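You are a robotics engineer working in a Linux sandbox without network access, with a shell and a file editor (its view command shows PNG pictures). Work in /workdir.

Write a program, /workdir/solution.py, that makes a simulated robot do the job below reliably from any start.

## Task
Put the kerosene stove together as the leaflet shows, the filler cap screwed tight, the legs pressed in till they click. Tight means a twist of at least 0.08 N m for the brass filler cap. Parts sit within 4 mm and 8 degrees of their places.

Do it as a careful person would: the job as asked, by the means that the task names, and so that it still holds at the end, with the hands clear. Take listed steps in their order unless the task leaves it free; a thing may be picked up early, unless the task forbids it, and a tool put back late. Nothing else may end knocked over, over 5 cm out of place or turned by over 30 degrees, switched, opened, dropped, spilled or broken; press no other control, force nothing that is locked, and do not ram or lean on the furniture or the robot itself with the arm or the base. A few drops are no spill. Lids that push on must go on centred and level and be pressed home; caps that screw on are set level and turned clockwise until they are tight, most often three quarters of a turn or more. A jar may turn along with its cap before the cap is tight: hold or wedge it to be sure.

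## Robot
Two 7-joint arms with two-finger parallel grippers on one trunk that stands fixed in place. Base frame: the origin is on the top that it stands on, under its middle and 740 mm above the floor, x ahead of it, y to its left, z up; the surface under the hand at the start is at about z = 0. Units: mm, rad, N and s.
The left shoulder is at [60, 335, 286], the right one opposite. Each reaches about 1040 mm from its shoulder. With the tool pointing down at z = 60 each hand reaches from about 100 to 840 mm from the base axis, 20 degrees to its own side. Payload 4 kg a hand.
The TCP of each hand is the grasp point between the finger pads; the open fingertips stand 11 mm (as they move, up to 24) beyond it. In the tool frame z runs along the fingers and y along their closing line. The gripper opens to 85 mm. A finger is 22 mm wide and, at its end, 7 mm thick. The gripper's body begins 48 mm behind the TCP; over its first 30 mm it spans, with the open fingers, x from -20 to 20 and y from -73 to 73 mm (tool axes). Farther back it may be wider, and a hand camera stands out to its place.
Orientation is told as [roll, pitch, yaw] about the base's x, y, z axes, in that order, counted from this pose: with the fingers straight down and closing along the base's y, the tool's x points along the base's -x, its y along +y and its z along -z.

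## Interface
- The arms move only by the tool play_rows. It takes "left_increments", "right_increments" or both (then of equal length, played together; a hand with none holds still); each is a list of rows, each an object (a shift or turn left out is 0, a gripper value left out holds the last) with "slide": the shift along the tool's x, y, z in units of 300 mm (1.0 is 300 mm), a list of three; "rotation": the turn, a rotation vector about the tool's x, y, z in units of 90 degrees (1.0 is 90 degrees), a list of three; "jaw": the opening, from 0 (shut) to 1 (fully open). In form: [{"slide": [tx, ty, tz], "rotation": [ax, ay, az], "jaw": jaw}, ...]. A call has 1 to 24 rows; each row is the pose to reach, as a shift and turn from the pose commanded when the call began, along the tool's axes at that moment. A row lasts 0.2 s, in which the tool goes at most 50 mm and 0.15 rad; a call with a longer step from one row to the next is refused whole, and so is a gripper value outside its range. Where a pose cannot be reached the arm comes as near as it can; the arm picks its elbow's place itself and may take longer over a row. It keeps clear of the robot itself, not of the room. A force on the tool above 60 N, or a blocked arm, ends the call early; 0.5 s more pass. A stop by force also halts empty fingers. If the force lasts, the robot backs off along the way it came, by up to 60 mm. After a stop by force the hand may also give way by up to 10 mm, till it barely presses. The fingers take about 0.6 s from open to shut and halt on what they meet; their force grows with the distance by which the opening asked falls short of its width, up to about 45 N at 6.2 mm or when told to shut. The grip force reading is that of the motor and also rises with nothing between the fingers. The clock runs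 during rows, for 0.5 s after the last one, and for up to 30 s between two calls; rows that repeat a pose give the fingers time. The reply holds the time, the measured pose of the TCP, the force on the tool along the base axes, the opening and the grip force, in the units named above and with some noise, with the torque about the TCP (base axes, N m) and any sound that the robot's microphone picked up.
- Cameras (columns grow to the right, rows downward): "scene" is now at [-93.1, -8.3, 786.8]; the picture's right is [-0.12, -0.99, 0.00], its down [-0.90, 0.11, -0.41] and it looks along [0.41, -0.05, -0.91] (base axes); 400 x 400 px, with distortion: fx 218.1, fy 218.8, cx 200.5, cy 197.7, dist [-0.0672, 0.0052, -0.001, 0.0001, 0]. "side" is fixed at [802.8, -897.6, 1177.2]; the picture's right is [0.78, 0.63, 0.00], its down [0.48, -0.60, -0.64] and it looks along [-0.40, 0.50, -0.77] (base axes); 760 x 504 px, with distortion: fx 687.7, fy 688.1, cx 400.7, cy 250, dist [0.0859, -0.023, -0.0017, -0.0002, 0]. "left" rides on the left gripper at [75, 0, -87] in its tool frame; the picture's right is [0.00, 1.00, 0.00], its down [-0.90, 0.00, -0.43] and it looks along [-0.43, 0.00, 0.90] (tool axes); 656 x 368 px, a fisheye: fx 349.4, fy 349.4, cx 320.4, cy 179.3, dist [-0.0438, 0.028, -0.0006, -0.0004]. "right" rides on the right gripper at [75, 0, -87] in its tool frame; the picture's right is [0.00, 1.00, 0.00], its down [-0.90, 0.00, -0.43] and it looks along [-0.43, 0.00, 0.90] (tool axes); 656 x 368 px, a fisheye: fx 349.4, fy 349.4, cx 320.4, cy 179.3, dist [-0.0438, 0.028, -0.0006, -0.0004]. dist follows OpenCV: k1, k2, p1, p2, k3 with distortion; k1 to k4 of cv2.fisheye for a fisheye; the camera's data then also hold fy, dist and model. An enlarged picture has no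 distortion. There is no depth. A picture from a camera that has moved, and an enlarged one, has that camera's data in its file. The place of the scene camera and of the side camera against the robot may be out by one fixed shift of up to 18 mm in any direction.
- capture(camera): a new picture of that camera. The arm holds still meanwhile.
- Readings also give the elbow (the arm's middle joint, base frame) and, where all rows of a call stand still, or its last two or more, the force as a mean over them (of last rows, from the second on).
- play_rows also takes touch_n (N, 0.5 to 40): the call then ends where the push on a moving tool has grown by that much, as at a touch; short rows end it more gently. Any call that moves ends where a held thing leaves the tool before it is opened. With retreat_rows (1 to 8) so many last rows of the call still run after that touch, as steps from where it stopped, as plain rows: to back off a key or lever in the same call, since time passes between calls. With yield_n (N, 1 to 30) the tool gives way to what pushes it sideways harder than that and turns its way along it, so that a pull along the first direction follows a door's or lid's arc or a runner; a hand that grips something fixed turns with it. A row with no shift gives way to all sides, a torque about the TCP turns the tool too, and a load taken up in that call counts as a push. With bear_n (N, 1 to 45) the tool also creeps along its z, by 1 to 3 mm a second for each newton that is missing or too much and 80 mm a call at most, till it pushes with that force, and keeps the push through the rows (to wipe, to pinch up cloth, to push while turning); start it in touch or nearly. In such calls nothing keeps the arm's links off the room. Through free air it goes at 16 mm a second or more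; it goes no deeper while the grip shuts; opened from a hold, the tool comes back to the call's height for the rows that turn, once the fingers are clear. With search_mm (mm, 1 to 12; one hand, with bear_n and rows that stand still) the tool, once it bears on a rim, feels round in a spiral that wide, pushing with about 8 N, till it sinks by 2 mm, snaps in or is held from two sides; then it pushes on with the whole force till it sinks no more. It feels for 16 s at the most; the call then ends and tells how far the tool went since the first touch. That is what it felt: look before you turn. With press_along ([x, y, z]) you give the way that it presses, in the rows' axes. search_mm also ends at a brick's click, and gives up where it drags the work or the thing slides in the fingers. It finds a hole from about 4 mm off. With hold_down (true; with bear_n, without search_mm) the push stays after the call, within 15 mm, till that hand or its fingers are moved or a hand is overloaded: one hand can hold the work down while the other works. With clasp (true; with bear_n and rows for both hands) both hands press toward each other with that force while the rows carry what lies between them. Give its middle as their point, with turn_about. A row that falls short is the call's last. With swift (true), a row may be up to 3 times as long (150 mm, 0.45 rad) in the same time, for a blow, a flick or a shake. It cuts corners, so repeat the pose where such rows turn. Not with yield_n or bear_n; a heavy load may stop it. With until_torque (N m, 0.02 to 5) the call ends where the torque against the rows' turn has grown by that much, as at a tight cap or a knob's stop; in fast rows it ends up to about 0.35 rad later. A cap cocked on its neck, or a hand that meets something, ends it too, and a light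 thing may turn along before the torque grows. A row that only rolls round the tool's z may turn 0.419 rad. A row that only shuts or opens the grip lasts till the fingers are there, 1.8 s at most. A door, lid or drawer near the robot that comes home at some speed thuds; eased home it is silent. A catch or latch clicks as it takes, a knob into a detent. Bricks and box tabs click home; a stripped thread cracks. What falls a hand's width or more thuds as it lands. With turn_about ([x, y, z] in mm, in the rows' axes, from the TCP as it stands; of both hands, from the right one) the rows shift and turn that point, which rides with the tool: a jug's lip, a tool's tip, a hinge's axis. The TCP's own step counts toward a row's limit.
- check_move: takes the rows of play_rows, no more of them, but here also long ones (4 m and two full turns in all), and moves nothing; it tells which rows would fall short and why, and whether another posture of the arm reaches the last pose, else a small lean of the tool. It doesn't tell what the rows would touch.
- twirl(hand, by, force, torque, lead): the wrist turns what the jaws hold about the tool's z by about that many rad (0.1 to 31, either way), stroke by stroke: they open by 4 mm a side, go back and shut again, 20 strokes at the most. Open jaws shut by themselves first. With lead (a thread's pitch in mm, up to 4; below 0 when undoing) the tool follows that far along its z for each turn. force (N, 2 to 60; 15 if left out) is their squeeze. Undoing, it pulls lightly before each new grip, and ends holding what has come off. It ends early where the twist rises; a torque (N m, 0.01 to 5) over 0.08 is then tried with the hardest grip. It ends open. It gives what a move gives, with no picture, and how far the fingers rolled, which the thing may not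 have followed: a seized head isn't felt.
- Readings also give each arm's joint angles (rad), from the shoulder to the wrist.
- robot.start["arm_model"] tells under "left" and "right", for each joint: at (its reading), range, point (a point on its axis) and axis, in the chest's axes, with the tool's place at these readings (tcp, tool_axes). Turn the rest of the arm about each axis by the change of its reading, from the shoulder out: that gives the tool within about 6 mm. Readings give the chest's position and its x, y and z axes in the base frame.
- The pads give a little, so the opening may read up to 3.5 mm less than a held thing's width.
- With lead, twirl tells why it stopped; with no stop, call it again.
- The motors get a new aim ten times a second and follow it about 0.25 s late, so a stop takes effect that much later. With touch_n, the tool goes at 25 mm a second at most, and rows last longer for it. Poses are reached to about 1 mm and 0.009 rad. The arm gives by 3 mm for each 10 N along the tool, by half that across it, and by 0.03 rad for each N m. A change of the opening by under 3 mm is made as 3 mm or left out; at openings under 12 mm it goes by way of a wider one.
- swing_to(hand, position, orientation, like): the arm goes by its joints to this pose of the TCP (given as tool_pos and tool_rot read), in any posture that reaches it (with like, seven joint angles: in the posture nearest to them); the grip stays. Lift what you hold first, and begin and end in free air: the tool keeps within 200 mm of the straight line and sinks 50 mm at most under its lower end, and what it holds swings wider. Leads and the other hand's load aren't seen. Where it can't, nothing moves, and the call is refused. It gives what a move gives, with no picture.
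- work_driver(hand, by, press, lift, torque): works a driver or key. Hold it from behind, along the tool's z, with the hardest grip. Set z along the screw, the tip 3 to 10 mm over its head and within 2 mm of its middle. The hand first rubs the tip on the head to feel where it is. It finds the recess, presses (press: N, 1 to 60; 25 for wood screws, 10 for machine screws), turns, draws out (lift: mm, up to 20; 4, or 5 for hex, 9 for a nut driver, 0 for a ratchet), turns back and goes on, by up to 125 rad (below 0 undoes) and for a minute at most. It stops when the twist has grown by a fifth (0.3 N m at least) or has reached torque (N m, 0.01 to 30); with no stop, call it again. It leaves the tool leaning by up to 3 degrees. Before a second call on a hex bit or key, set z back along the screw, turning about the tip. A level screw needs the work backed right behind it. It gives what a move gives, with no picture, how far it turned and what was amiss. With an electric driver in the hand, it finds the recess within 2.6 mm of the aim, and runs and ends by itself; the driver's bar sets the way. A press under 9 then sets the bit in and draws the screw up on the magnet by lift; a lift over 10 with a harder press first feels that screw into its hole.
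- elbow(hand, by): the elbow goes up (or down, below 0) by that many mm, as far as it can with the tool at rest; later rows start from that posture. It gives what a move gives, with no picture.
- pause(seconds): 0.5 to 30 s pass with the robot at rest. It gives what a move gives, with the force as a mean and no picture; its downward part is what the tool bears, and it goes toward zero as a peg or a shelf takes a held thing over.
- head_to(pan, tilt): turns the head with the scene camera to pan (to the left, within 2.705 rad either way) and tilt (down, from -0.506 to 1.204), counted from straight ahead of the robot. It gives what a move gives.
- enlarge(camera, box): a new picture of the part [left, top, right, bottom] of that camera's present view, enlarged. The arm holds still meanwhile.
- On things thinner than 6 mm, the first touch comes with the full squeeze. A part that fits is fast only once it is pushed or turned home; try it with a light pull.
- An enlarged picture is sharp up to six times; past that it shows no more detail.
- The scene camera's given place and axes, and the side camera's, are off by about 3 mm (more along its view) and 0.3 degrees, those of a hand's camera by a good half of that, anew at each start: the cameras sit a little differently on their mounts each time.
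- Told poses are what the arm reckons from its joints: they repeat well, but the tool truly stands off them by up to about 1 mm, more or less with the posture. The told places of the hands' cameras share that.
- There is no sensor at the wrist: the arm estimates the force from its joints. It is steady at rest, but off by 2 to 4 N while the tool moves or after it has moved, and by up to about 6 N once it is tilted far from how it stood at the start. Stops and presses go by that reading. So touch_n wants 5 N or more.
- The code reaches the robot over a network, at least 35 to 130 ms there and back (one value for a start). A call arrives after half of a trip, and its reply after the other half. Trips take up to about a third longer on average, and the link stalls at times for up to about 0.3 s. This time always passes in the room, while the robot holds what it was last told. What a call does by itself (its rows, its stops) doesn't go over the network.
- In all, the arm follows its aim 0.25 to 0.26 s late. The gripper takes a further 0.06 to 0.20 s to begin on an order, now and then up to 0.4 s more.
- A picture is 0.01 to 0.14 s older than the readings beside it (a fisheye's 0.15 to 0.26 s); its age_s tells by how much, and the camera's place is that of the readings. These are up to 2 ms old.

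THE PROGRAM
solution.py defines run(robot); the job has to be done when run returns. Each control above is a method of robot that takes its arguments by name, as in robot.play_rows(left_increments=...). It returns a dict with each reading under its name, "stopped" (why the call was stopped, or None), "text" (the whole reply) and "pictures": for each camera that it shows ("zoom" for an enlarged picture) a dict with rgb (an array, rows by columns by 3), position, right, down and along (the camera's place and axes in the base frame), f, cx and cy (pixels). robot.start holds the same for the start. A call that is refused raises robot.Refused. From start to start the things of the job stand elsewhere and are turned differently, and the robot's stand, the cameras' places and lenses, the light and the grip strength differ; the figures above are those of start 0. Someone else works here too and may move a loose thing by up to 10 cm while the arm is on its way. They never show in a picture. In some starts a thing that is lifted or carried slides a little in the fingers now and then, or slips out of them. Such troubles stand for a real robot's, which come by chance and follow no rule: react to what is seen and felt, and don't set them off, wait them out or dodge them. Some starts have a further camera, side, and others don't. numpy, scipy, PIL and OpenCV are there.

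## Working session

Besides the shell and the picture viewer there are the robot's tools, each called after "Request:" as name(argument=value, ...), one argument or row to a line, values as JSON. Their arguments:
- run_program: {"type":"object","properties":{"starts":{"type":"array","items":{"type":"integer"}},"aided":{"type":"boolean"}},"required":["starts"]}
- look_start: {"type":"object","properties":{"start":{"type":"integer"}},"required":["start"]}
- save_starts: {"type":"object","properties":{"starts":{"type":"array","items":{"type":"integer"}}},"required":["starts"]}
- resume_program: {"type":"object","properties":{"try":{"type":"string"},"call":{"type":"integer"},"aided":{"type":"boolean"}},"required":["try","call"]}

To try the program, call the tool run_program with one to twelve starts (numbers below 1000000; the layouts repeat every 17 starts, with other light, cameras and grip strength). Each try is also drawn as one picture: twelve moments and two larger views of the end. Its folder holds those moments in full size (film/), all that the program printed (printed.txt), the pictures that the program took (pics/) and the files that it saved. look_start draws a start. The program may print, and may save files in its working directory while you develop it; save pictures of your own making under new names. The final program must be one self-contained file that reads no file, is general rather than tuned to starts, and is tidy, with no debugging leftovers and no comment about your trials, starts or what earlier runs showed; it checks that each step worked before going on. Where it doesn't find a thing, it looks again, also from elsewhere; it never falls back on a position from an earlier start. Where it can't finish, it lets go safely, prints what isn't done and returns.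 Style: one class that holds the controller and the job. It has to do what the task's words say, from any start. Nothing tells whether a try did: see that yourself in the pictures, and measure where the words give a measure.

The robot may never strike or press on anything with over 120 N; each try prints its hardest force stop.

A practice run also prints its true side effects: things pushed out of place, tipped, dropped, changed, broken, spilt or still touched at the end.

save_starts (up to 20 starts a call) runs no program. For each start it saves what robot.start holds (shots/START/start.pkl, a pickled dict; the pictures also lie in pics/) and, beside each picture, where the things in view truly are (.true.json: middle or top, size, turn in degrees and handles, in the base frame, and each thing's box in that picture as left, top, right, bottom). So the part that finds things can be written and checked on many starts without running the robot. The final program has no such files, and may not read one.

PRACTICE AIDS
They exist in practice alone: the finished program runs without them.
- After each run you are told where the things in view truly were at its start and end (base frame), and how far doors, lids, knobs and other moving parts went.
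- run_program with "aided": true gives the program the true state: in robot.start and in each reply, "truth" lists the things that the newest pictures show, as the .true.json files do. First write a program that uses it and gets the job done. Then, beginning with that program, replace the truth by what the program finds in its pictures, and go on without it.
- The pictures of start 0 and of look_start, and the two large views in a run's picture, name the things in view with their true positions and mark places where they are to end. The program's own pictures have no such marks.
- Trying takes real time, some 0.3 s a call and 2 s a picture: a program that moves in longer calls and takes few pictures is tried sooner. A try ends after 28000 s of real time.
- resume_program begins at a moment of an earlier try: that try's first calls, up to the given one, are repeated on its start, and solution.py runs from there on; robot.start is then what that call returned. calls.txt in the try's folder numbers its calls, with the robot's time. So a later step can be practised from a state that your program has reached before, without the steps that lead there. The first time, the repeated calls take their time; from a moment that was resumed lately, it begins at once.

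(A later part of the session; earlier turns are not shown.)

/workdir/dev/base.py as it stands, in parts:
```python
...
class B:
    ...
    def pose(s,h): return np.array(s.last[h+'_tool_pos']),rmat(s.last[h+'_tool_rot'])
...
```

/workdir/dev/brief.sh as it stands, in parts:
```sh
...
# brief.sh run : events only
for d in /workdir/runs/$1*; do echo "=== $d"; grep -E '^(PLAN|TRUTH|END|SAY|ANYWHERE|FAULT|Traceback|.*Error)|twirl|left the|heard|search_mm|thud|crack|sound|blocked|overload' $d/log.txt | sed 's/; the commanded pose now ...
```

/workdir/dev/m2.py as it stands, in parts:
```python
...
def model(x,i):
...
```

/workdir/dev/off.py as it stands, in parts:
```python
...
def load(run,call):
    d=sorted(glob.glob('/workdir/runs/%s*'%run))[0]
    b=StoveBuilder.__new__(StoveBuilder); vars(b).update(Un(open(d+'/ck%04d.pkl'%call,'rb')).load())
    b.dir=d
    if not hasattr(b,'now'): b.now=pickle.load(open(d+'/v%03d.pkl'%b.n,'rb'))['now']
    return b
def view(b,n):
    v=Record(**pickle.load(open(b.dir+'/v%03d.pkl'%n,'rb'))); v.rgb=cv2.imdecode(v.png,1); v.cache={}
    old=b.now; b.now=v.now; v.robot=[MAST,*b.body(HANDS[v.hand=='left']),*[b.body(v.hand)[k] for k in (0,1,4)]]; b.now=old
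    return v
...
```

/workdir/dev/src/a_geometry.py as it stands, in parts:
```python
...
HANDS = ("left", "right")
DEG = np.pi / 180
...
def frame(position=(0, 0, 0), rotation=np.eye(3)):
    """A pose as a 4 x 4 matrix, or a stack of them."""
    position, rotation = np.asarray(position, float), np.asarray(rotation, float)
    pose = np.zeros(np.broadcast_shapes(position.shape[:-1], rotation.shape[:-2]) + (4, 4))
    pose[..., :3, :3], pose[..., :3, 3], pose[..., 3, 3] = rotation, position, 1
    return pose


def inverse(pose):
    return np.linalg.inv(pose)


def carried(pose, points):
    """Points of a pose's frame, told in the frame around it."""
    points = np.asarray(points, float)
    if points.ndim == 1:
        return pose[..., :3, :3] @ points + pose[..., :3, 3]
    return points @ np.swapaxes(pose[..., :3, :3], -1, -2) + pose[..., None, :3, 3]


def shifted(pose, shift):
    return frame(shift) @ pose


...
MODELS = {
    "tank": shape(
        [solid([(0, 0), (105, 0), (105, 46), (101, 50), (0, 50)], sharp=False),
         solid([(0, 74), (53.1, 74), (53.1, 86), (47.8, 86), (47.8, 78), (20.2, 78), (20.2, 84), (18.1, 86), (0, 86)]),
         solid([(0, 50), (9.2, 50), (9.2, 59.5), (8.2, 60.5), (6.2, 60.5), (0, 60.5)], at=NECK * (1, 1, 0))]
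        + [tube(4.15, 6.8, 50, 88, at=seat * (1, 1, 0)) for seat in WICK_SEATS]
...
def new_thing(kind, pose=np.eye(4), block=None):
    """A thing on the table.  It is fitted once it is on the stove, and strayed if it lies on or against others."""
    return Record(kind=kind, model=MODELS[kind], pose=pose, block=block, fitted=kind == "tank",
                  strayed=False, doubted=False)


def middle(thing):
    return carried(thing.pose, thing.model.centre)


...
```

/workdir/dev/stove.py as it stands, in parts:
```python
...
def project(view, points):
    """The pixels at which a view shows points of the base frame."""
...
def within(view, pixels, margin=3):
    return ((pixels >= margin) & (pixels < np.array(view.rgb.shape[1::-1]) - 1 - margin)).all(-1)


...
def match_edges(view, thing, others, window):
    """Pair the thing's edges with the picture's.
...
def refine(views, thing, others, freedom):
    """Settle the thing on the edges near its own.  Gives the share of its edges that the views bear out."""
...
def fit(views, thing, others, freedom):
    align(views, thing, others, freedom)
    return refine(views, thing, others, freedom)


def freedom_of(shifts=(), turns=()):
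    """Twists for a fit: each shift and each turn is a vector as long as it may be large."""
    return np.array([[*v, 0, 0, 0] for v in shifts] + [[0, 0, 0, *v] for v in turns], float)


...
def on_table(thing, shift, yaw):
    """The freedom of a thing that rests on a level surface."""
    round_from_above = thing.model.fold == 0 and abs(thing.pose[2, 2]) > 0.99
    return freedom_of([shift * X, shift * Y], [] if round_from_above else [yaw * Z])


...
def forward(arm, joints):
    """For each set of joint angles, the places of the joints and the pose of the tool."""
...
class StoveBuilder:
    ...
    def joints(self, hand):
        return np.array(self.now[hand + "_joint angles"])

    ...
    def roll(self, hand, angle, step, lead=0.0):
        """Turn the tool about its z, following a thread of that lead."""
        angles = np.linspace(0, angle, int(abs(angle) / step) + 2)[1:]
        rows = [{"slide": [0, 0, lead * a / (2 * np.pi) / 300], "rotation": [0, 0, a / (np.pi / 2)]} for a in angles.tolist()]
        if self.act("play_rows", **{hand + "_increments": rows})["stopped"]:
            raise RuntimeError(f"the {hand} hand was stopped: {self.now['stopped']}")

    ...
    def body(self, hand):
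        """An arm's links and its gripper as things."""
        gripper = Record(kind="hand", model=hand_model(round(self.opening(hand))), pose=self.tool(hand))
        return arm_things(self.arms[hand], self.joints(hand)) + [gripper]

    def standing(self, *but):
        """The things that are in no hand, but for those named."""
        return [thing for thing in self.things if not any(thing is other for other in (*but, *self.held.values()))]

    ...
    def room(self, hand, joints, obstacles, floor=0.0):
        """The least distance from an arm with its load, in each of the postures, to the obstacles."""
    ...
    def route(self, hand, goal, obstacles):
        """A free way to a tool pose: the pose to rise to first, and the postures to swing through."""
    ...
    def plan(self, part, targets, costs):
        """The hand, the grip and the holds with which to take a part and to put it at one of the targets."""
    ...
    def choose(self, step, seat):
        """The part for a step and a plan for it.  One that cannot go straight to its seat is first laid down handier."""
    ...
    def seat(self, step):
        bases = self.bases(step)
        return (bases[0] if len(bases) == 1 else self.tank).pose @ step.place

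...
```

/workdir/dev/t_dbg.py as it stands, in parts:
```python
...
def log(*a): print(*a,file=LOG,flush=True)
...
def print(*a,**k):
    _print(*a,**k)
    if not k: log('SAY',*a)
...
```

View /tmp/m.png

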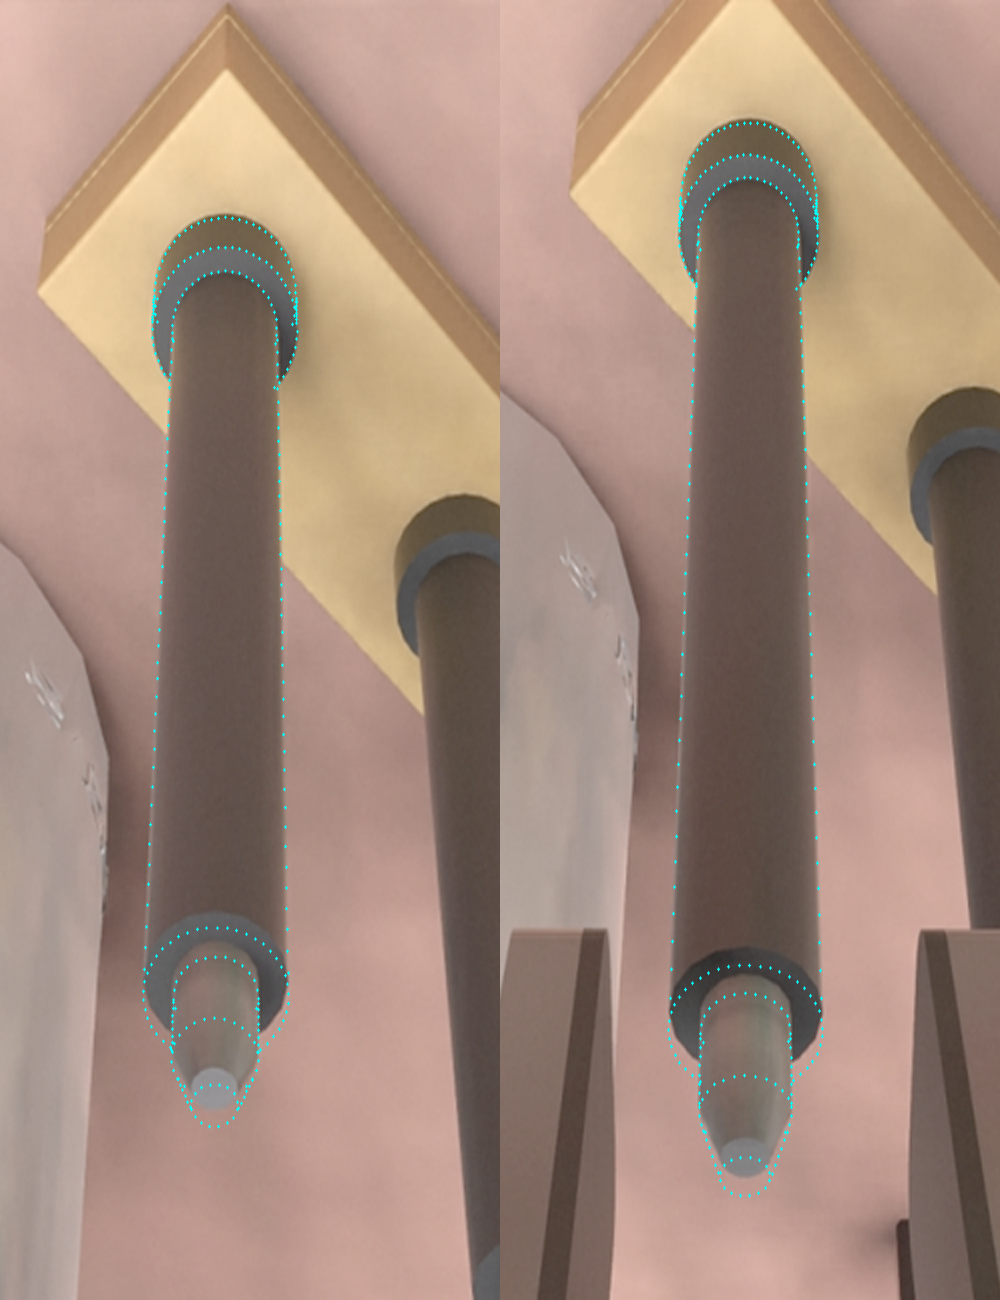

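```bash
cd /workdir/dev; cat > zs.py <<'E'
import re,glob,sys,collections,numpy as np
Z0={'cap':(0,56),'wick':(4,),'leg':(6,52.5),'narrow tube':(0,),'wide tube':(0,),'spreader':(0,),'ring':(0,),'rest':(0,)}
for d in sorted(g for a in sys.argv[1:] for g in glob.glob('/workdir/runs/%s*'%a)):
    R=collections.defaultdict(list); hand='?'
    for l in open(d+'/log.txt'):
        m=re.match(r'  view \d+ (\w)',l)
        if m: hand=m[1]
        m=re.match(r'  fit ([a-z ]+) \[\d+, \d+\] s=(\S+) at \[([^\]]*)\]',l)
        if m:
            z=float(m[3].split()[2]); z0=min(Z0[m[1]],key=lambda q:abs(q-z)); R[hand+':'+m[1][:6]+('^' if z0>20 else '')].append(round(z-z0,1))
        m=re.match(r'  fit tank \[\d+\] s=(\S+) at \[([^\]]*)\]',l)
        if m: R[hand+':tank'].append(float(m[2].split()[2]))
    print(d[14:],' '.join('%s %.1f'%(k,np.median(v)) for k,v in sorted(R.items())))
E
python3 zs.py 019 020 016 015 2>&1 | cut -c1-330
```

```text
015_start0 
016_start0 l:leg -1.0 l:spread -0.7 l:tank -1.1 l:wide t -1.8 r:cap -1.9 r:cap^ -1.2 r:narrow -1.2 r:tank 1.1 r:wick -0.5
016_start2 l:leg -2.8 l:rest -1.3 l:ring -2.0 l:tank 1.2 l:wide t -1.8 r:cap -2.2 r:cap^ -1.5 r:narrow -1.1 r:spread -1.2 r:tank 1.0 r:wick -0.3
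016_start4 l:cap -1.6 l:tank -0.1 r:cap^ -1.2 r:tank -2.5 r:wick -0.7
016_start7 l:tank -2.0 r:cap -2.3 r:cap^ -1.6 r:tank 2.6 r:wick -0.8
019_start1 l:cap^ 0.2 l:narrow -1.2 l:tank -0.0 r:cap -1.1 r:tank -0.2 r:wick -0.8
019_start5 l:cap -1.8 l:narrow -1.3 l:spread -0.3 l:tank -0.3 l:wide t -1.5 r:cap^ -1.9 r:tank 0.0 r:wick -0.6
020_start1 l:cap^ -0.6 l:leg -0.5 l:leg^ -0.5 l:narrow -1.0 l:tank 0.3 r:cap -1.9 r:spread 0.3 r:tank -0.1 r:wick -0.2 r:wide t -1.0
020_start10 l:cap^ -0.2 l:leg -0.8 l:leg^ -0.7 l:narrow -0.9 l:tank -0.2 l:wick 0.2 r:cap -2.6 r:leg -3.4 r:rest -1.5 r:ring -1.0 r:spread -0.6 r:tank -0.2 r:wide t -1.5
020_start5 l:cap -0.4 l:leg -2.2 l:leg^ -0.7 l:narrow -1.0 l:rest -1.0 l:ring -1.3 l:spread -0.4 l:tank 0.1 l:wide t -1.3 r:cap^ -0.9 r:rest -1.2 r:tank -0.0 r:wick -0.2
020_start6 l:cap -2.1 l:tank -1.0 r:cap^ -1.2 r:tank -2.5
```

```bash
cd /workdir/dev; cat > x1.py <<'E'
from off import *
for run in ('020_start1','020_start5','020_start10'):
  txt=open('/workdir/runs/%s/log.txt'%run).read()
  c=int(re.findall(r'CHECKPOINT (\d+) step 10 ',txt)[0]); b=load(run,c)
  for m in re.finditer(r'fit (leg|narrow tube|wide tube|wick) \[(\d+), (\d+)\] s=(\S+) at \[([^\]]*)\]',txt):
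    p=np.array(m[5].split(),float); kind=m[1]
    z0={'leg':6 if p[2]<30 else 53.5,'wick':4}.get(kind,0)
    vs=[view(b,int(m[2])),view(b,int(m[3]))]
    oth=[new_thing(k,T) for k,T in vs[1].things if not (k==kind and np.linalg.norm(T[:2,3]-p[:2])<12)]
    t=Record(model=MODELS[kind],pose=frame(p))
    tool=vs[1].pose; ax=tool[:3,0]; fw=np.cross(Z,ax)
    refine(vs,t,oth,freedom_of([1.5*X,1.5*Y,2*Z]))
    s=fit(vs,t,oth,freedom_of([2*X,2*Y,3*Z],[0.02*ax,0.02*fw]))
    s=refine(vs,t,oth,freedom_of([3*X,3*Y,3*Z],[0.03*ax,0.03*fw]))
    r=Rotation.from_matrix(t.pose[:3,:3]).as_rotvec()/DEG
    print(run[4:],vs[0].hand[0],kind,m[2],'was z %.1f s %s'%(p[2]-z0,m[4]),'now z %.1f s %.2f'%(t.pose[2,3]-z0,s),'pitch %.2f roll %.2f'%(r@ax,r@fw),'world',r[:2],p[:2].round())
E
python3 x1.py
```

```text
start1 r wick 41 was z 0.1 s 0.62 now z 0.2 s 0.63 pitch 0.27 roll 0.15 world [ 0.02 -0.31] [189.  27.]
start1 r wick 45 was z -0.4 s 0.49 now z -0.8 s 0.48 pitch -0.22 roll 0.64 world [0.67 0.11] [148.  24.]
start1 r wick 49 was z -0.4 s 0.61 now z -0.5 s 0.62 pitch 0.46 roll 0.13 world [-0.07 -0.47] [184.  67.]
start1 r wick 53 was z -0.5 s 0.66 now z -0.5 s 0.66 pitch 0.39 roll 0.17 world [ 0.1  -0.41] [144.  64.]
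start1 r wick 57 was z 0.5 s 0.62 now z 0.4 s 0.61 pitch -0.20 roll 0.04 world [0.07 0.19] [181. 107.]
start1 r wick 61 was z 0.2 s 0.67 now z -0.0 s 0.66 pitch 0.46 roll 0.11 world [ 0.03 -0.47] [141. 103.]
start1 l narrow tube 65 was z -1.0 s 0.69 now z -1.0 s 0.70 pitch 0.03 roll 0.14 world [ 0.14 -0.03] [542.  -3.]
start1 r wide tube 73 was z -1.0 s 0.67 now z -1.0 s 0.67 pitch -0.00 roll 0.04 world [ 0.04 -0.02] [394. 159.]
start1 l leg 77 was z -2.8 s 0.58 now z -1.3 s 0.61 pitch -0.51 roll -0.02 world [-0.5   0.07] [ 136. -272.]
start1 l leg 82 was z -0.5 s 0.45 now z -0.3 s 0.57 pitch -0.82 roll -0.06 world [-0.52  0.64] [ 162. -306.]
start1 l leg 86 was z -2.0 s 0.48 now z -0.6 s 0.60 pitch -0.38 roll 0.18 world [0.19 0.38] [ 368. -113.]
start1 l leg 114 was z 6.8 s 0.44 now z 7.7 s 0.11 pitch -0.80 roll -0.53 world [-0.93 -0.2 ] [ 137. -268.]
start1 l leg 118 was z -1.0 s 0.53 now z 0.0 s 0.63 pitch -0.33 roll 0.14 world [0.22 0.29] [256. -47.]
start5 r wick 45 was z 0.1 s 0.47 now z -0.0 s 0.47 pitch 0.71 roll 0.01 world [0.42 0.58] [272. 274.]
start5 r wick 49 was z 0.3 s 0.52 now z 0.0 s 0.51 pitch 1.26 roll 0.12 world [0.65 1.09] [308. 290.]
start5 r wick 53 was z 0.2 s 0.50 now z 0.3 s 0.51 pitch 1.51 roll 0.17 world [0.76 1.31] [256. 310.]
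start5 r wick 57 was z -0.9 s 0.64 now z -0.9 s 0.65 pitch 0.12 roll 0.02 world [ 0.11 -0.02] [293. 326.]
start5 r wick 61 was z -0.4 s 0.59 now z -1.0 s 0.59 pitch 0.47 roll 0.06 world [ 0.46 -0.11] [240. 346.]
start5 r wick 65 was z -0.7 s 0.61 now z -0.7 s 0.61 pitch 0.06 roll 0.01 world [ 0.06 -0.01] [277. 363.]
start5 l narrow tube 69 was z -1.0 s 0.57 now z -1.0 s 0.59 pitch 0.20 roll -0.01 world [-0.13  0.15] [443. 310.]
start5 l wide tube 82 was z -1.3 s 0.57 now z -1.2 s 0.58 pitch 0.07 roll -0.03 world [0.06 0.05] [573. 391.]
start5 l leg 86 was z -2.8 s 0.58 now z -1.2 s 0.62 pitch -0.36 roll -0.05 world [-0.35  0.09] [183. -49.]
start5 l leg 90 was z -1.7 s 0.41 now z -0.1 s 0.52 pitch -0.33 roll -0.23 world [-0.31  0.25] [364.  99.]
start5 l leg 92 was z -1.7 s 0.59 now z -0.4 s 0.63 pitch -0.31 roll -0.07 world [0.2  0.25] [189. -91.]
start5 l leg 96 was z -2.8 s 0.50 now z -1.2 s 0.59 pitch -0.28 roll -0.13 world [-0.23 -0.2 ] [252. 162.]
start5 l leg 98 was z -2.2 s 0.60 now z -0.7 s 0.65 pitch -0.32 roll -0.05 world [-0.32  0.08] [ 194. -137.]
start5 l leg 102 was z -1.6 s 0.50 now z 0.2 s 0.56 pitch -0.36 roll 0.02 world [ 0.3  -0.19] [252.  34.]
start10 l wick 50 was z 0.2 s 0.55 now z 0.0 s 0.55 pitch 0.15 roll -0.11 world [-0.16 -0.1 ] [164. -77.]
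start10 l wick 54 was z 0.8 s 0.50 now z 1.1 s 0.51 pitch 0.58 roll 0.40 world [ 0.33 -0.63] [158. -36.]
start10 l wick 58 was z 0.3 s 0.56 now z 0.4 s 0.59 pitch 0.31 roll -0.26 world [-0.36 -0.19] [124. -82.]
start10 l wick 62 was z -0.1 s 0.67 now z -0.1 s 0.69 pitch 0.38 roll -0.24 world [-0.28 -0.35] [118. -41.]
start10 l wick 66 was z 0.7 s 0.65 now z 0.5 s 0.66 pitch 0.11 roll -0.24 world [-0.25 -0.08] [153.   4.]
start10 l wick 70 was z 0.2 s 0.48 now z 0.5 s 0.49 pitch -0.48 roll -0.11 world [-0.05  0.49] [113.  -1.]
start10 l narrow tube 74 was z -0.9 s 0.71 now z -0.9 s 0.73 pitch 0.06 roll -0.15 world [-0.1  -0.13] [466. -87.]
start10 r wide tube 82 was z -1.5 s 0.65 now z -1.5 s 0.66 pitch -0.06 roll -0.06 world [-0.08  0.02] [388.  86.]
start10 l leg 86 was z -2.9 s 0.60 now z -0.8 s 0.65 pitch -0.74 roll -0.04 world [-0.73  0.09] [ 205. -352.]
start10 l leg 90 was z -0.3 s 0.51 now z 0.8 s 0.59 pitch -0.45 roll -0.18 world [-0.29  0.39] [ 367. -183.]
start10 l leg 92 was z 1.4 s 0.53 now z 1.6 s 0.55 pitch 0.08 roll -0.10 world [-0.11  0.06] [ 220. -392.]
start10 l leg 96 was z -2.6 s 0.43 now z -0.3 s 0.60 pitch -0.25 roll 0.11 world [ 0.25 -0.11] [ 255. -118.]
start10 r leg 98 was z -3.4 s 0.60 now z -1.8 s 0.70 pitch -0.66 roll -0.10 world [0.2  0.63] [ 233. -433.]
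start10 l leg 102 was z -1.7 s 0.37 now z -0.6 s 0.56 pitch -0.22 roll 0.17 world [ 0.17 -0.22] [ 255. -248.]
```

```bash
cd /workdir/dev; cat > ba.py <<'E'
from off import *
import scipy.sparse as sp, scipy.sparse.linalg as spl, collections
RUNS=sys.argv[1:]
ZT={'wick':50,'leg':52.3,'narrow tube':79,'wide tube':79,'spreader':153,'cap':50,'ring':176.5}
idx={}; sig=[]
def par(key,s):
    if key not in idx: idx[key]=len(sig); sig.append(s)
    return idx[key]
FIXED={('wick',58),('leg',136),('narrow tube',80),('wide tube',88),('narrow tube',0),('wide tube',0),('cap',0),('cap',18),('spreader',25),('spreader',0),('ring',0)}
rows=[]
def add(run,v,thing,oth,inst,zoff):
    pts,miss,ch,trust=match_edges(v,thing,oth,2.0)
    if len(pts)<20: return
    loc=carried(inverse(thing.pose),pts); n=len(pts); cols=[]; 
    eye,axes=v.pose[:3,3],v.pose[:3,:3]
    cam=-np.hstack([ch@axes,np.cross(pts-eye,ch)@axes])
    for k in range(6):
        cols.append((par(('mount',run,v.hand,k),2.0 if k<3 else .003),cam[:,k]))
        cols.append((par(('view',run,v.n,k),0.4 if k<3 else .001),cam[:,k]))
    for k in range(2): cols.append((par(('xy',run,inst,k),3.0),ch[:,k]))
    cols.append((par(('yaw',run,inst),.02),np.cross(pts-thing.pose[:3,3],ch)[:,2]))
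    cols.append((par(('z',run,inst),0.1 if zoff<30 else 0.2),ch[:,2]))
    if zoff>30: cols.append((par(('seat',thing.kind),0.3),ch[:,2]))
    taken=np.zeros(n,bool)
    for part in thing.model.solids:
        if part.half or not part.sharp: continue
        l=carried(part.back,loc); r=np.hypot(l[:,0],l[:,1]); rad=(l*(1,1,0)/(r[:,None]+1e-9))@(thing.pose@part.pose)[:3,:3].T
        dr=(rad*ch).sum(1); P=part.polygon
        for (x0,z0),(x1,z1) in zip(P,np.roll(P,-1,0)):
            on=(np.abs(r-x0)<.02)&(np.abs(l[:,2]-z0)<.02)&~taken; taken|=on
            if on.any():
                cols.append((par(('r',thing.kind,x0),0.3),dr*on))
                if (thing.kind,z0) not in FIXED: cols.append((par(('h',thing.kind,z0,x0 if z0 in (86,) and x0<30 else 0),1.5),ch[:,2]*on))
            if abs(z1-z0)>3 and x0==x1:
                on=(np.abs(r-x0)<.02)&(l[:,2]>min(z0,z1)+.1)&(l[:,2]<max(z0,z1)-.1)&~taken; taken|=on
                if on.any(): cols.append((par(('rs',thing.kind,x0),0.3),dr*on))
    rows.append((cols,miss,trust*min(1,150/n)**.5))
for run in RUNS:
    txt=open('/workdir/runs/%s/log.txt'%run).read()
    c=int(re.findall(r'CHECKPOINT (\d+) step 1 ',txt)[0]); b=load(run,c)
    for m in re.finditer(r'fit ([a-z ]+) \[(\d+), (\d+)\] s=(\S+) at \[([^\]]*)\]',txt):
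        p=np.array(m[5].split(),float); kind=m[1]
        if p[2]>9 and kind!='leg' or float(m[4])<.45 or kind in('rest',): continue
        z0={'leg':6 if p[2]<30 else 53.5,'wick':4}.get(kind,0)
        if abs(p[2]-z0)>4 or z0>30: continue
        vs=[view(b,int(m[2])),view(b,int(m[3]))]
        me=min(((k,T) for k,T in vs[1].things if k==kind),key=lambda e:np.linalg.norm(e[1][:2,3]-p[:2]))
        oth=[new_thing(k,T) for k,T in vs[1].things if T is not me[1]]
        t=new_thing(kind,frame(p,me[1][:3,:3])); ax=vs[1].pose[:3,0]
        refine(vs,t,oth,freedom_of([2*X,2*Y,2*Z],[0.02*ax] if kind=='leg' else []))
        for v in vs: addl=rows.__len__(); add(run,v,t,oth,(kind,m[2]),z0)
        for cols,miss,tr in rows[-2:]:   # undo the z and tilt of the start pose
            pass
        # residual shift to the true z / upright
        for v,row in zip(vs,rows[-2:]):
            pts,_,ch,_=match_edges(v,t,oth,2.0)
            T=frame(np.append(t.pose[:2,3],z0),me[1][:3,:3]); new=carried(T@inverse(t.pose),pts)
            row[1][:]+=((pts-new)*ch).sum(1)
    for m in re.finditer(r'fit (tank|None) \[(\d+)\] s=(\S+)',txt):
        v=view(b,int(m[2]))
        if float(m[3])<.4 or v.n<18: continue
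        th=[new_thing(k,T) for k,T in v.things]; tank=[t for t in th if t.kind=='tank']
        if not tank: continue
        tank=tank[0]; tank.pose[2,3]=0
        tcp=np.array(v.now[v.hand+'_tool_pos'])
        for t in th:
            on=t.kind in ZT and np.linalg.norm(t.pose[:2,3]-tank.pose[:2,3])<95 and abs(t.pose[2,3]-ZT[t.kind])<1.6
            if t is tank or on:
                z0=ZT.get(t.kind,0); R=t.pose[:3,:3].copy(); oth=[o for o in th if o is not t]
                if R[2,2]<.99999: continue
                if not within(v,project(v,middle(t)),-100): continue
                s=fit([v],t,oth,np.vstack([on_table(t,2.5,DEG),freedom_of([1*Z])]))
                if s<.4: continue
                k=len(rows); add(run,v,t,oth,(t.kind,v.n,len(rows)),z0)
                if len(rows)>k:
                    pts,_,ch,_=match_edges(v,t,oth,2.0); rows[-1][1][:]+=(t.pose[2,3]-z0)*ch[:,2]
    print(run,len(rows),flush=True)
I,J,V,M,W=[],[],[],[],[]; n=0
for cols,miss,tr in rows:
    for j,val in cols:
        nz=np.flatnonzero(val); I.append(n+nz); J.append(np.full(len(nz),j)); V.append(val[nz]*sig[j])
    M.append(miss); W.append(tr); n+=len(miss)
A=sp.csr_matrix((np.concatenate(V),(np.concatenate(I),np.concatenate(J))),shape=(n,len(sig))); M=np.concatenate(M); W=np.concatenate(W)
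x=np.zeros(len(sig))
for soft in (30,10,3,1.5,1,.7,.7,.7,.7):
    w=.3*W/(1+((M-A@x)/soft)**2); N=(A.T@sp.diags(w)@A+sp.eye(len(sig))).tocsc(); x=spl.spsolve(N,A.T@(w*M))
lu=spl.splu(N)
for k,j in sorted(idx.items(),key=lambda e:str(e[0][1])+str(e[0])):
    if k[0] in('r','rs','h','seat'):
        e=np.zeros(len(sig)); e[j]=1; sd=np.sqrt(lu.solve(e)[j])
        if sd<.5: print(k[0],k[1],*[float(q) for q in k[2:]],'%+.2f (%.2f)'%(x[j]*sig[j],sd*sig[j]))
for run in RUNS:
  for h in HANDS:
    if ('mount',run,h,0) in idx: print(run,h,np.array([x[idx['mount',run,h,k]]*sig[idx['mount',run,h,k]]*(1 if k<3 else 1000) for k in range(6)]))
E
time python3 ba.py 020_start1 020_start5 020_start10 019_start1 019_start5 | paste - - - | column -t -s$'\t'
```

```text
bash: column: command not found

real	2m1.942s
user	1m59.922s
sys	0m1.676s
```

```bash
cd /workdir/dev; python3 ba.py 020_start1 020_start5 020_start10 019_start1 019_start5 > /tmp/ba.txt; paste -d'|' - - - < /tmp/ba.txt
```

```text
020_start1 122|020_start5 340|020_start10 573
019_start1 645|019_start5 737|r cap 13.25 -0.01 (0.02)
rs cap 13.25 -0.03 (0.02)|h leg 10.0 0.0 +1.54 (0.33)|h leg 124.0 0.0 -0.06 (0.06)
h leg 131.0 0.0 +0.28 (0.13)|h leg 17.0 0.0 +2.44 (0.21)|r leg 2.0 +0.01 (0.02)
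r leg 3.8 +0.05 (0.02)|r leg 6.5 -0.05 (0.02)|r leg 9.0 -0.00 (0.03)
rs leg 3.8 +0.02 (0.03)|rs leg 6.5 -0.10 (0.01)|rs leg 9.0 -0.07 (0.04)
r narrow tube 21.0 -0.03 (0.02)|r narrow tube 24.1 -0.08 (0.03)|rs narrow tube 21.0 -0.15 (0.05)
rs narrow tube 24.1 -0.07 (0.03)|h ring 14.0 0.0 -0.21 (0.09)|h ring 6.0 0.0 -0.11 (0.08)
r ring 4.85 -0.05 (0.04)|r ring 52.0 -0.16 (0.03)|r ring 89.0 -0.23 (0.04)
r ring 92.0 -0.13 (0.05)|rs ring 4.85 -0.17 (0.07)|rs ring 52.0 -0.19 (0.09)
rs ring 89.0 -0.20 (0.13)|rs ring 92.0 -0.19 (0.11)|h spreader 23.5 0.0 -0.23 (0.13)
h spreader 6.0 0.0 +1.05 (0.12)|h spreader 9.0 0.0 +0.72 (0.09)|r spreader 25.0 +0.03 (0.03)
r spreader 6.5 +0.04 (0.02)|r spreader 8.0 -0.09 (0.02)|rs spreader 8.0 -0.03 (0.03)
h tank 50.0 0.0 +0.05 (0.14)|h tank 59.5 0.0 +1.20 (0.18)|h tank 60.5 0.0 +1.37 (0.16)
h tank 62.5 0.0 +1.33 (0.12)|h tank 74.0 0.0 +0.90 (0.13)|h tank 78.0 0.0 +0.93 (0.12)
h tank 84.0 0.0 -0.07 (0.13)|h tank 86.0 0.0 +0.82 (0.11)|h tank 86.0 18.1 +0.81 (0.12)
h tank 88.0 0.0 +0.81 (0.11)|r tank 18.1 -0.14 (0.01)|r tank 20.2 -0.01 (0.01)
r tank 4.15 +0.18 (0.01)|r tank 47.8 +0.02 (0.01)|r tank 53.1 -0.13 (0.01)
r tank 6.2 +0.01 (0.05)|r tank 6.8 -0.27 (0.01)|r tank 8.2 -0.15 (0.04)
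r tank 9.0 -0.03 (0.01)|r tank 9.2 -0.19 (0.04)|rs tank 20.2 +0.00 (0.04)
rs tank 4.15 +0.06 (0.02)|rs tank 47.8 -0.00 (0.04)|rs tank 53.1 -0.22 (0.03)
rs tank 6.8 -0.26 (0.01)|rs tank 9.0 -0.14 (0.02)|rs tank 9.2 -0.32 (0.07)
h wick 56.5 0.0 -0.45 (0.06)|r wick 3.0 -0.02 (0.01)|r wick 3.9 +0.02 (0.01)
rs wick 3.9 +0.05 (0.01)|r wide tube 43.0 -0.21 (0.03)|r wide tube 47.1 -0.11 (0.04)
rs wide tube 43.0 -0.39 (0.04)|rs wide tube 47.1 -0.12 (0.04)|seat wide tube -0.22 (0.14)
020_start1 left [-0.67  0.36 -0.79 -0.69  2.21 -2.  ]|020_start1 right [-0.25  0.54 -0.73  1.22  1.92  0.41]|020_start5 left [ 0.14  0.46 -0.71  0.23 -0.59  0.03]
020_start5 right [-0.15  0.01 -0.4  -0.4   0.79  0.76]|020_start10 left [ 0.19 -0.05 -0.82 -2.09 -1.04 -1.38]|020_start10 right [ 0.23  1.35 -0.75  2.03 -0.72 -0.1 ]
019_start1 left [-0.15  0.03 -0.94  0.12  1.94 -0.41]|019_start1 right [-0.35  0.56 -0.78  1.24  2.8   0.41]|019_start5 left [ 0.02  0.12 -0.99 -0.18 -0.06 -0.25]
019_start5 right [-0.08  0.13 -0.33 -0.35  0.34  1.12]||
```

```bash
cd /workdir/runs; for r in 020_start1 020_start5 020_start10; do echo == $r; grep -h -B4 -A3 -E 'heard: snap' $r/log.txt | sed 's/; the commanded pose now.*got//; s/the force on the tool changed by as much as was asked/touch/' | cut -c1-200; done; grep -n 'over\|above' 020_start1/log.txt | cut -c1-400; sed -n '/def press/,/def tighten/p' ../dev/src_016/f_parts.py
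```

```text
== 020_start1
  #462 794.8 play_ l [368.1, -113.0, 203.1] [0.0, -0.003, 3.133] F [0.7, 0.2, 0.9] w 18.3 {'touch_n': 9}  
  #463 796.2 play_ l [368.2, -113.1, 203.9] [0.002, -0.003, 3.133] F [1.0, -0.3, 1.4] w 7.6   
  #464 799.4 play_ l [368.8, -113.9, 203.7] [0.009, 0.002, 3.131] F [1.0, -0.1, 1.1] w 7.6 {'touch_n': 15}  stopped in row 13 (left hand): touch
  #465 803.3 play_ l [371.0, -115.7, 203.0] [0.012, 0.007, 3.133] F [0.5, -0.1, 23.0] w 7.6 {'touch_n': 28}  
  #466 808.1 play_ l [368.6, -113.5, 199.6] [0.01, 0.005, 3.131] F [-7.0, 10.1, 50.4] w 7.6 {'touch_n': 40}  heard: snap
  #467 809.0 play_ l [368.6, -113.5, 199.6] [0.012, 0.007, 3.131] F [-7.0, 10.2, 50.4] w 7.6   
  #468 811.0 play_ l [368.3, -112.4, 199.4] [0.005, 0.003, 3.133] F [0.1, -1.1, -0.1] w 19.6   
  #469 812.4 play_ l [368.3, -113.1, 198.9] [0.006, -0.002, 3.133] F [-1.2, -0.3, -2.5] w 19.6   
--
  #597 1067.2 play_ l [256.5, -47.3, 205.2] [0.002, -0.002, 2.88] F [1.2, -0.3, 1.6] w 18.8 {'touch_n': 9}  
  #598 1068.5 play_ l [256.5, -47.3, 205.1] [0.002, -0.002, 2.88] F [1.2, -0.3, 1.7] w 7.6   
  #599 1071.3 play_ l [257.2, -48.1, 205.0] [0.007, 0.002, 2.88] F [1.5, 0.1, 1.4] w 7.6 {'touch_n': 15}  stopped in row 11 (left hand): touch
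  #600 1075.3 play_ l [258.6, -50.9, 202.9] [0.014, 0.012, 2.88] F [1.6, 0.3, 24.9] w 7.6 {'touch_n': 28}  
  #601 1079.8 play_ l [256.4, -47.3, 199.6] [0.005, 0.007, 2.88] F [0.6, 2.6, 2.3] w 7.6 {'touch_n': 40}  heard: snap | stops so far: 1, the hardest at 63 N | stopped in row 20 (left hand): the force 
  #602 1080.6 play_ l [256.4, -47.3, 199.6] [0.005, 0.007, 2.88] F [0.7, 2.6, 0.0] w 7.6   stops so far: 1, the hardest at 63 N
  #603 1081.8 play_ l [257.0, -48.4, 200.5] [0.003, 0.007, 2.88] F [1.5, 0.7, -0.8] w 19.2   stops so far: 1, the hardest at 63 N
  #604 1083.2 play_ l [256.7, -48.1, 230.3] [0.005, 0.007, 2.88] F [0.8, -0.2, -2.2] w 19.2   stops so far: 1, the hardest at 63 N
== 020_start5
  fit leg [90, 91] s=0.41 at [364.01  99.13  51.77] moved [-0.38 -0.03 -0.65] [0. 0. 0.]
  #440 708.8 play_ l [364.1, 99.3, 203.6] [0.0, 0.0, -2.876] F [-0.6, 0.2, 0.0] w 18.2 {'touch_n': 9}  
  #441 710.1 play_ l [364.0, 99.3, 203.8] [-0.002, 0.0, -2.876] F [-0.6, 0.5, 0.3] w 7.6   
  #442 712.8 play_ l [365.4, 98.8, 203.7] [0.007, 0.005, -2.878] F [-0.2, 0.1, 1.3] w 7.6 {'touch_n': 15}  stopped in row 11 (left hand): touch
  #443 716.9 play_ l [364.7, 98.7, 199.9] [0.002, 0.001, -2.878] F [-6.3, 3.5, 26.6] w 7.6 {'touch_n': 28}  heard: snap
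  #444 717.7 play_ l [364.7, 98.7, 199.9] [0.002, 0.001, -2.878] F [-5.8, 3.0, 24.5] w 7.6   
  #445 719.5 play_ l [364.4, 98.9, 199.8] [0.0, 0.001, -2.878] F [-1.8, 0.9, -0.9] w 19.4   
  #446 721.0 play_ l [364.0, 99.9, 218.0] [0.002, 0.001, -2.878] F [0.0, -1.0, -1.0] w 19.4   
--
  #482 771.0 play_ l [252.8, 162.6, 219.4] [-0.003, 0.002, -1.306] F [-0.1, -0.6, -2.6] w 18.2   
  #483 771.9 play_ l [252.7, 162.6, 219.4] [-0.003, 0.003, -1.306] F [-0.1, -0.6, -2.5] w 18.2   
  #484 773.5 play_ l [252.1, 161.9, 203.5] [-0.003, 0.003, -1.306] F [-0.9, -1.9, -2.5] w 18.2 {'touch_n': 9}  
  #485 774.9 play_ l [252.1, 162.0, 203.6] [-0.003, 0.003, -1.306] F [-1.1, -1.9, -2.3] w 7.6   
  #486 777.3 play_ l [252.6, 162.3, 202.2] [0.002, -0.002, -1.306] F [0.2, 1.5, -2.9] w 7.6 {'touch_n': 15}  heard: snap | stopped in row 8 (left hand): touch
  #487 778.1 play_ l [252.3, 162.4, 202.3] [0.003, -0.002, -1.304] F [2.0, -0.5, -2.9] w 7.6   
  #488 779.5 play_ l [252.3, 162.3, 204.2] [0.003, -0.002, -1.304] F [-1.0, -0.8, -3.1] w 19.4   
  #489 780.7 play_ l [252.0, 162.6, 234.4] [0.003, -0.004, -1.304] F [0.0, -0.6, -1.7] w 19.4   
--
  fit leg [102, 103] s=0.50 at [252.5   33.94  51.94] moved [ 0.25  0.22 -0.27] [0. 0. 0.]
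  #524 839.3 play_ l [252.1, 34.0, 204.6] [0.0, 0.0, 1.049] F [0.2, -1.0, -0.7] w 18.2 {'touch_n': 9}  
  #525 840.8 play_ l [252.1, 34.0, 204.6] [0.0, 0.0, 1.049] F [-0.1, -0.6, -0.5] w 7.6   
  #526 843.3 play_ l [253.1, 33.4, 204.5] [0.0, 0.0, 1.049] F [-0.2, -1.0, -0.3] w 7.6 {'touch_n': 15}  stopped in row 10 (left hand): touch
  #527 847.4 play_ l [252.9, 33.2, 200.2] [-0.007, 0.004, 1.049] F [-1.4, 3.6, 23.8] w 7.6 {'touch_n': 28}  heard: snap
  #528 848.2 play_ l [252.9, 33.2, 200.2] [-0.007, 0.004, 1.049] F [-1.1, 3.2, 22.2] w 7.6   
  #529 850.4 play_ l [252.6, 34.1, 200.3] [-0.005, 0.001, 1.049] F [0.6, -0.1, -1.7] w 19.4   
  #530 851.6 play_ l [252.6, 34.2, 219.5] [-0.007, 0.002, 1.049] F [-0.7, 0.9, -1.4] w 19.4   
== 020_start10
  #431 702.4 play_ l [367.5, -183.5, 221.3] [0.002, -0.005, -2.878] F [0.7, -0.3, 0.2] w 19.6   
  #432 703.8 play_ l [367.5, -183.6, 205.4] [0.002, -0.005, -2.878] F [-0.8, -1.1, 1.0] w 19.6 {'touch_n': 9}  
  #433 705.2 play_ l [367.5, -183.3, 206.1] [0.002, -0.005, -2.878] F [-0.4, -0.5, 1.6] w 7.6   
  #434 708.6 play_ l [368.0, -184.0, 205.8] [0.005, -0.005, -2.878] F [0.0, -2.1, 1.9] w 7.6 {'touch_n': 15}  stopped in row 13 (left hand): touch
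  #435 712.7 play_ l [367.7, -183.9, 204.2] [0.014, -0.002, -2.878] F [-1.9, 4.0, 22.9] w 7.6 {'touch_n': 28}  heard: snap
  #436 713.5 play_ l [367.7, -183.9, 204.2] [0.014, -0.002, -2.88] F [-1.0, 2.8, 22.1] w 7.6   
  #437 715.1 play_ l [367.6, -183.7, 204.1] [0.012, -0.004, -2.88] F [1.4, -0.6, 1.2] w 19.3   
  #438 716.5 play_ l [367.9, -183.3, 220.0] [0.0, -0.004, -2.878] F [0.6, 1.0, -0.3] w 19.3   
--
  fit leg [96, 97] s=0.43 at [ 254.71 -117.79   50.93] moved [-0.16  0.41 -1.31] [0. 0. 0.]
  #476 768.5 play_ l [255.0, -117.5, 203.0] [0.004, 0.002, 1.576] F [0.3, -1.0, 1.4] w 19.6 {'touch_n': 9}  
  #477 769.7 play_ l [255.0, -117.6, 203.0] [0.004, 0.004, 1.576] F [0.4, -0.9, 1.3] w 7.6   
  #478 772.6 play_ l [255.9, -118.9, 202.8] [0.002, 0.005, 1.576] F [0.4, -1.0, 1.1] w 7.6 {'touch_n': 15}  stopped in row 12 (left hand): touch
  #479 776.6 play_ l [255.2, -118.1, 200.4] [0.002, 0.009, 1.576] F [-4.2, 3.9, 26.3] w 7.6 {'touch_n': 28}  heard: snap
  #480 777.5 play_ l [255.2, -118.1, 200.4] [0.002, 0.009, 1.574] F [-4.0, 3.1, 24.7] w 7.6   
  #481 779.1 play_ l [255.1, -117.9, 200.2] [0.002, 0.007, 1.574] F [-1.5, -2.2, 1.3] w 19.3   
  #482 780.3 play_ l [254.9, -117.8, 217.8] [0.002, 0.007, 1.574] F [-0.7, -0.8, 0.3] w 19.3   
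--
  fit leg [102, 103] s=0.37 at [ 254.64 -248.38   51.77] moved [ 0.02  0.2  -0.44] [0. 0. 0.]
  #518 836.7 play_ l [254.5, -248.4, 203.2] [0.002, 0.0, 1.307] F [0.2, -0.8, 2.1] w 19.3 {'touch_n': 9}  
  #519 838.1 play_ l [254.4, -248.7, 204.3] [0.002, 0.002, 1.307] F [0.0, -0.5, 2.2] w 7.6   
  #520 841.3 play_ l [255.7, -251.1, 204.1] [-0.005, 0.012, 1.305] F [-0.4, 0.9, 16.5] w 7.6 {'touch_n': 15}  
  #521 845.3 play_ l [255.0, -249.2, 200.3] [-0.007, 0.014, 1.307] F [-1.9, 11.0, 36.7] w 7.6 {'touch_n': 28}  heard: snap
  #522 846.1 play_ l [255.0, -249.1, 200.3] [-0.007, 0.014, 1.307] F [-1.9, 9.1, 34.9] w 7.6   
  #523 847.8 play_ l [254.9, -248.7, 200.1] [-0.005, 0.011, 1.308] F [-0.4, -0.4, 0.8] w 19.3   
  #524 849.0 play_ l [254.4, -248.1, 206.5] [0.002, 0.002, 1.307] F [-0.3, -0.6, 0.0] w 19.3   
    def press(self, hand):
        for force in (20, 40):
            self.sink(hand, 16, 1.0, force)
            if "click" in self.now["text"]:
                return

    def tighten(self, cap):
```

```bash
cd /workdir/dev; cat > x1.py <<'E'
from off import *
b=load('020_start6',167)
step=b.steps[1]; seat=b.seat(step); part,plan=b.choose(step,seat)
h=plan.hand; print(b.joints(h),plan.take.joints, b.tool('left')[:3,3], b.joints('left'))
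goal=shifted(plan.take.tool,Z*(8+8+62))
b.now['right_gripper_width']=16.8
risen,paths=b.route(h,goal,b.standing()+b.body('left'))
for p in paths:
    for j in p[::len(p)//6]:
        print(j,forward(b.arms[h],j)[1][0][:3,3],round(b.room(h,j,b.body('left')),1),round(b.room(h,j,[]),1))
    print(p[-1])
E
python3 x1.py; tail -22 /workdir/runs/020_start6/calls.txt | cut -c1-260 | head -5;  grep -n -B7 -A3 -m1 'SAY the left arm' /workdir/runs/020_start1/log.txt | cut -c1-220;  grep -n -B4 -m1 'SAY swing' /workdir/runs/020_start1/log.txt | cut -c1-220; grep -B3 -A12 'SAY the spreader' /workdir/runs/020_start5/log.txt | cut -c1-200
```

```text
[ 0.72  0.86 -1.12  1.61  0.82  1.21  1.06] [ 1.41  0.85  0.    1.34 -0.    0.95  1.91] [300.1 575.5 391. ] [-0.76  0.07  0.04  1.52  0.    1.55 -0.77]
[ 0.72  0.86 -1.12  1.61  0.82  1.21  1.06] [169.72 134.6  148.52] 60.0 60.0
[ 0.84  0.84 -0.94  1.55  0.68  1.2   1.21] [162.24 134.46 130.37] 60.0 60.0
[ 0.95  0.82 -0.75  1.49  0.54  1.18  1.35] [157.3  140.78 119.43] 60.0 60.0
[ 1.07  0.8  -0.56  1.44  0.41  1.17  1.49] [154.44 154.23 115.35] 60.0 60.0
[ 1.18  0.79 -0.37  1.38  0.27  1.16  1.63] [153.   174.88 118.44] 53.4 60.0
[ 1.3   0.77 -0.19  1.32  0.14  1.14  1.77] [152.   202.23 129.52] 40.6 60.0
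[ 1.41  0.75  0.    1.26 -0.    1.13  1.91] [150.15 235.17 149.78] 21.0 60.0
[ 1.41  0.75  0.    1.26 -0.    1.13  1.91]
165 282.5 s enlarge
166 283.1 s enlarge
167 283.4 s capture
168 287.5 s play_rows
169 289.7 s swing_to
679-  #533 939.1 swing l [166.9, -279.6, 222.9] [0.0, -0.262, 2.948] F [0.3, 0.8, 0.2] w 22.4  [1.272, 0.932, -0.026, 0.686, -0.211, 1.642, -1.098] 
680-  view 108 left zoom 3.3
681-  fit leg [108] s=0.07 at [ 134.97 -273.38    3.16] moved [ 1.11 -0.25 -0.02] [0. 0. 0.]
682-SAY the leg is not where it was
683-  #536 941.7 play_ l [167.8, -279.6, 223.6] [0.002, -0.262, 2.948] F [-0.3, 0.6, -0.7] w 27.6   
684-  #537 944.6 play_ l [183.4, -283.1, 281.3] [0.002, -0.262, 2.95] F [-1.0, 0.5, -0.8] w 27.2 {'touch_n': 15}  
685-CHECKPOINT 537 step 11 leg try 3 clock 944.6
686:SAY the left arm cannot get out of the way
687-  #538 951.6 swing r [137.4, -394.1, 359.5] [-0.003, -0.004, 1.567] F [2.4, -2.7, 2.9] w 14.0  [-0.707, -0.532, 0.005, 2.037, -0.003, 1.635, -0.864] 
688-  view 109 right zoom 1.0
689-  #541 955.5 swing l [449.6, 5.3, 371.7] [0.023, -0.129, -2.838] F [-1.0, -0.1, -0.7] w 27.6  [0.614, 0.527, -0.016, 0.953, -0.11, 1.721, -0.946] 
763-CHECKPOINT 604 step 12 leg try 1 clock 1083.2
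764-PLAN leg [ 187.29 -345.09   74.  ] 1 ('left', np.float64(3.1), 6, 'tilts', 15, 15) 0.3s
765-  #605 1084.5 play_ l [256.8, -48.3, 230.6] [0.005, 0.007, 2.88] F [0.9, -0.3, -2.2] w 22.4   stops so far: 1, the hardest at 63 N
766-  #605 1084.5 swing l [256.8, -48.3, 230.6] [0.005, 0.007, 2.88] F [0.9, -0.3, -2.2] w 22.4  [1.054, 0.349, -0.047, 1.688, 0.021, 1.096, -0.846] stops so far: 1, the hardest at 63 N
767:SAY swing_to was refused: it found no way there; nothing moved
  #341 559.1 play_ l [510.8, 500.7, 56.8] [0.003, 0.002, 1.044] F [-1.3, -0.4, -0.8] w 27.7   
  view 74 left zoom 2.0
  fit spreader [73, 74] s=0.29 at [510.92 500.13  -0.59] moved [ 0.03  0.05 -0.19] [0. 0. 0.]
SAY the spreader is not where it was
  #344 561.8 play_ l [510.6, 500.6, 57.3] [0.003, 0.002, 1.044] F [-1.1, -0.4, -1.2] w 32.7   
  #345 564.8 play_ l [510.7, 499.9, 117.6] [0.003, 0.0, 1.044] F [-1.1, -0.4, -0.7] w 32.3 {'touch_n': 15}  
CHECKPOINT 345 step 8 spreader try 2 clock 564.8
  #346 567.1 play_ l [510.0, 500.4, 327.7] [0.003, 0.0, 1.044] F [-0.9, 0.1, -1.8] w 32.3   
  #347 573.5 swing l [469.8, 476.7, 369.5] [0.0, 0.345, -3.142] F [-0.2, 0.7, -1.9] w 32.3  [-0.346, 0.063, 0.115, 1.653, -0.175, 1.121, 0.511] 
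  view 75 left zoom 1.0
search spreader  [(0.36, 0.59, 1.0, [583.0, 544.0, 12.0]), (0.35, 0.57, 1.0, [583.0, 544.0, 12.0]), (0.34, 0.55, 1.0, [582.0, 544.0, 12.0])]
  view 76 left zoom 5.8
search spreader ZOOM [(0.38, 0.61, 1.0, [583.0, 543.0, 12.0]), (0.38, 0.61, 1.0, [583.0, 543.0, 12.0]), (0.38, 0.61, 1.0, [583.0, 543.0, 12.0])]
  #351 586.3 swing l [529.6, 543.3, 174.9] [-0.003, -0.351, 0.002] F [0.0, -0.2, -2.5] w 32.3  [-0.538, 0.442, -0.002, 1.822, -0.319, 0.599, -2.367] 
  view 77 left zoom 3.5
search spreader ZOOM [(0.34, 0.49, 1.0, [583.0, 544.0, 12.0]), (0.34, 0.5, 1.0, [583.0, 544.0, 12.0]), (0.34, 0.49, 1.0, [583.0, 544.0, 12.0])]
```

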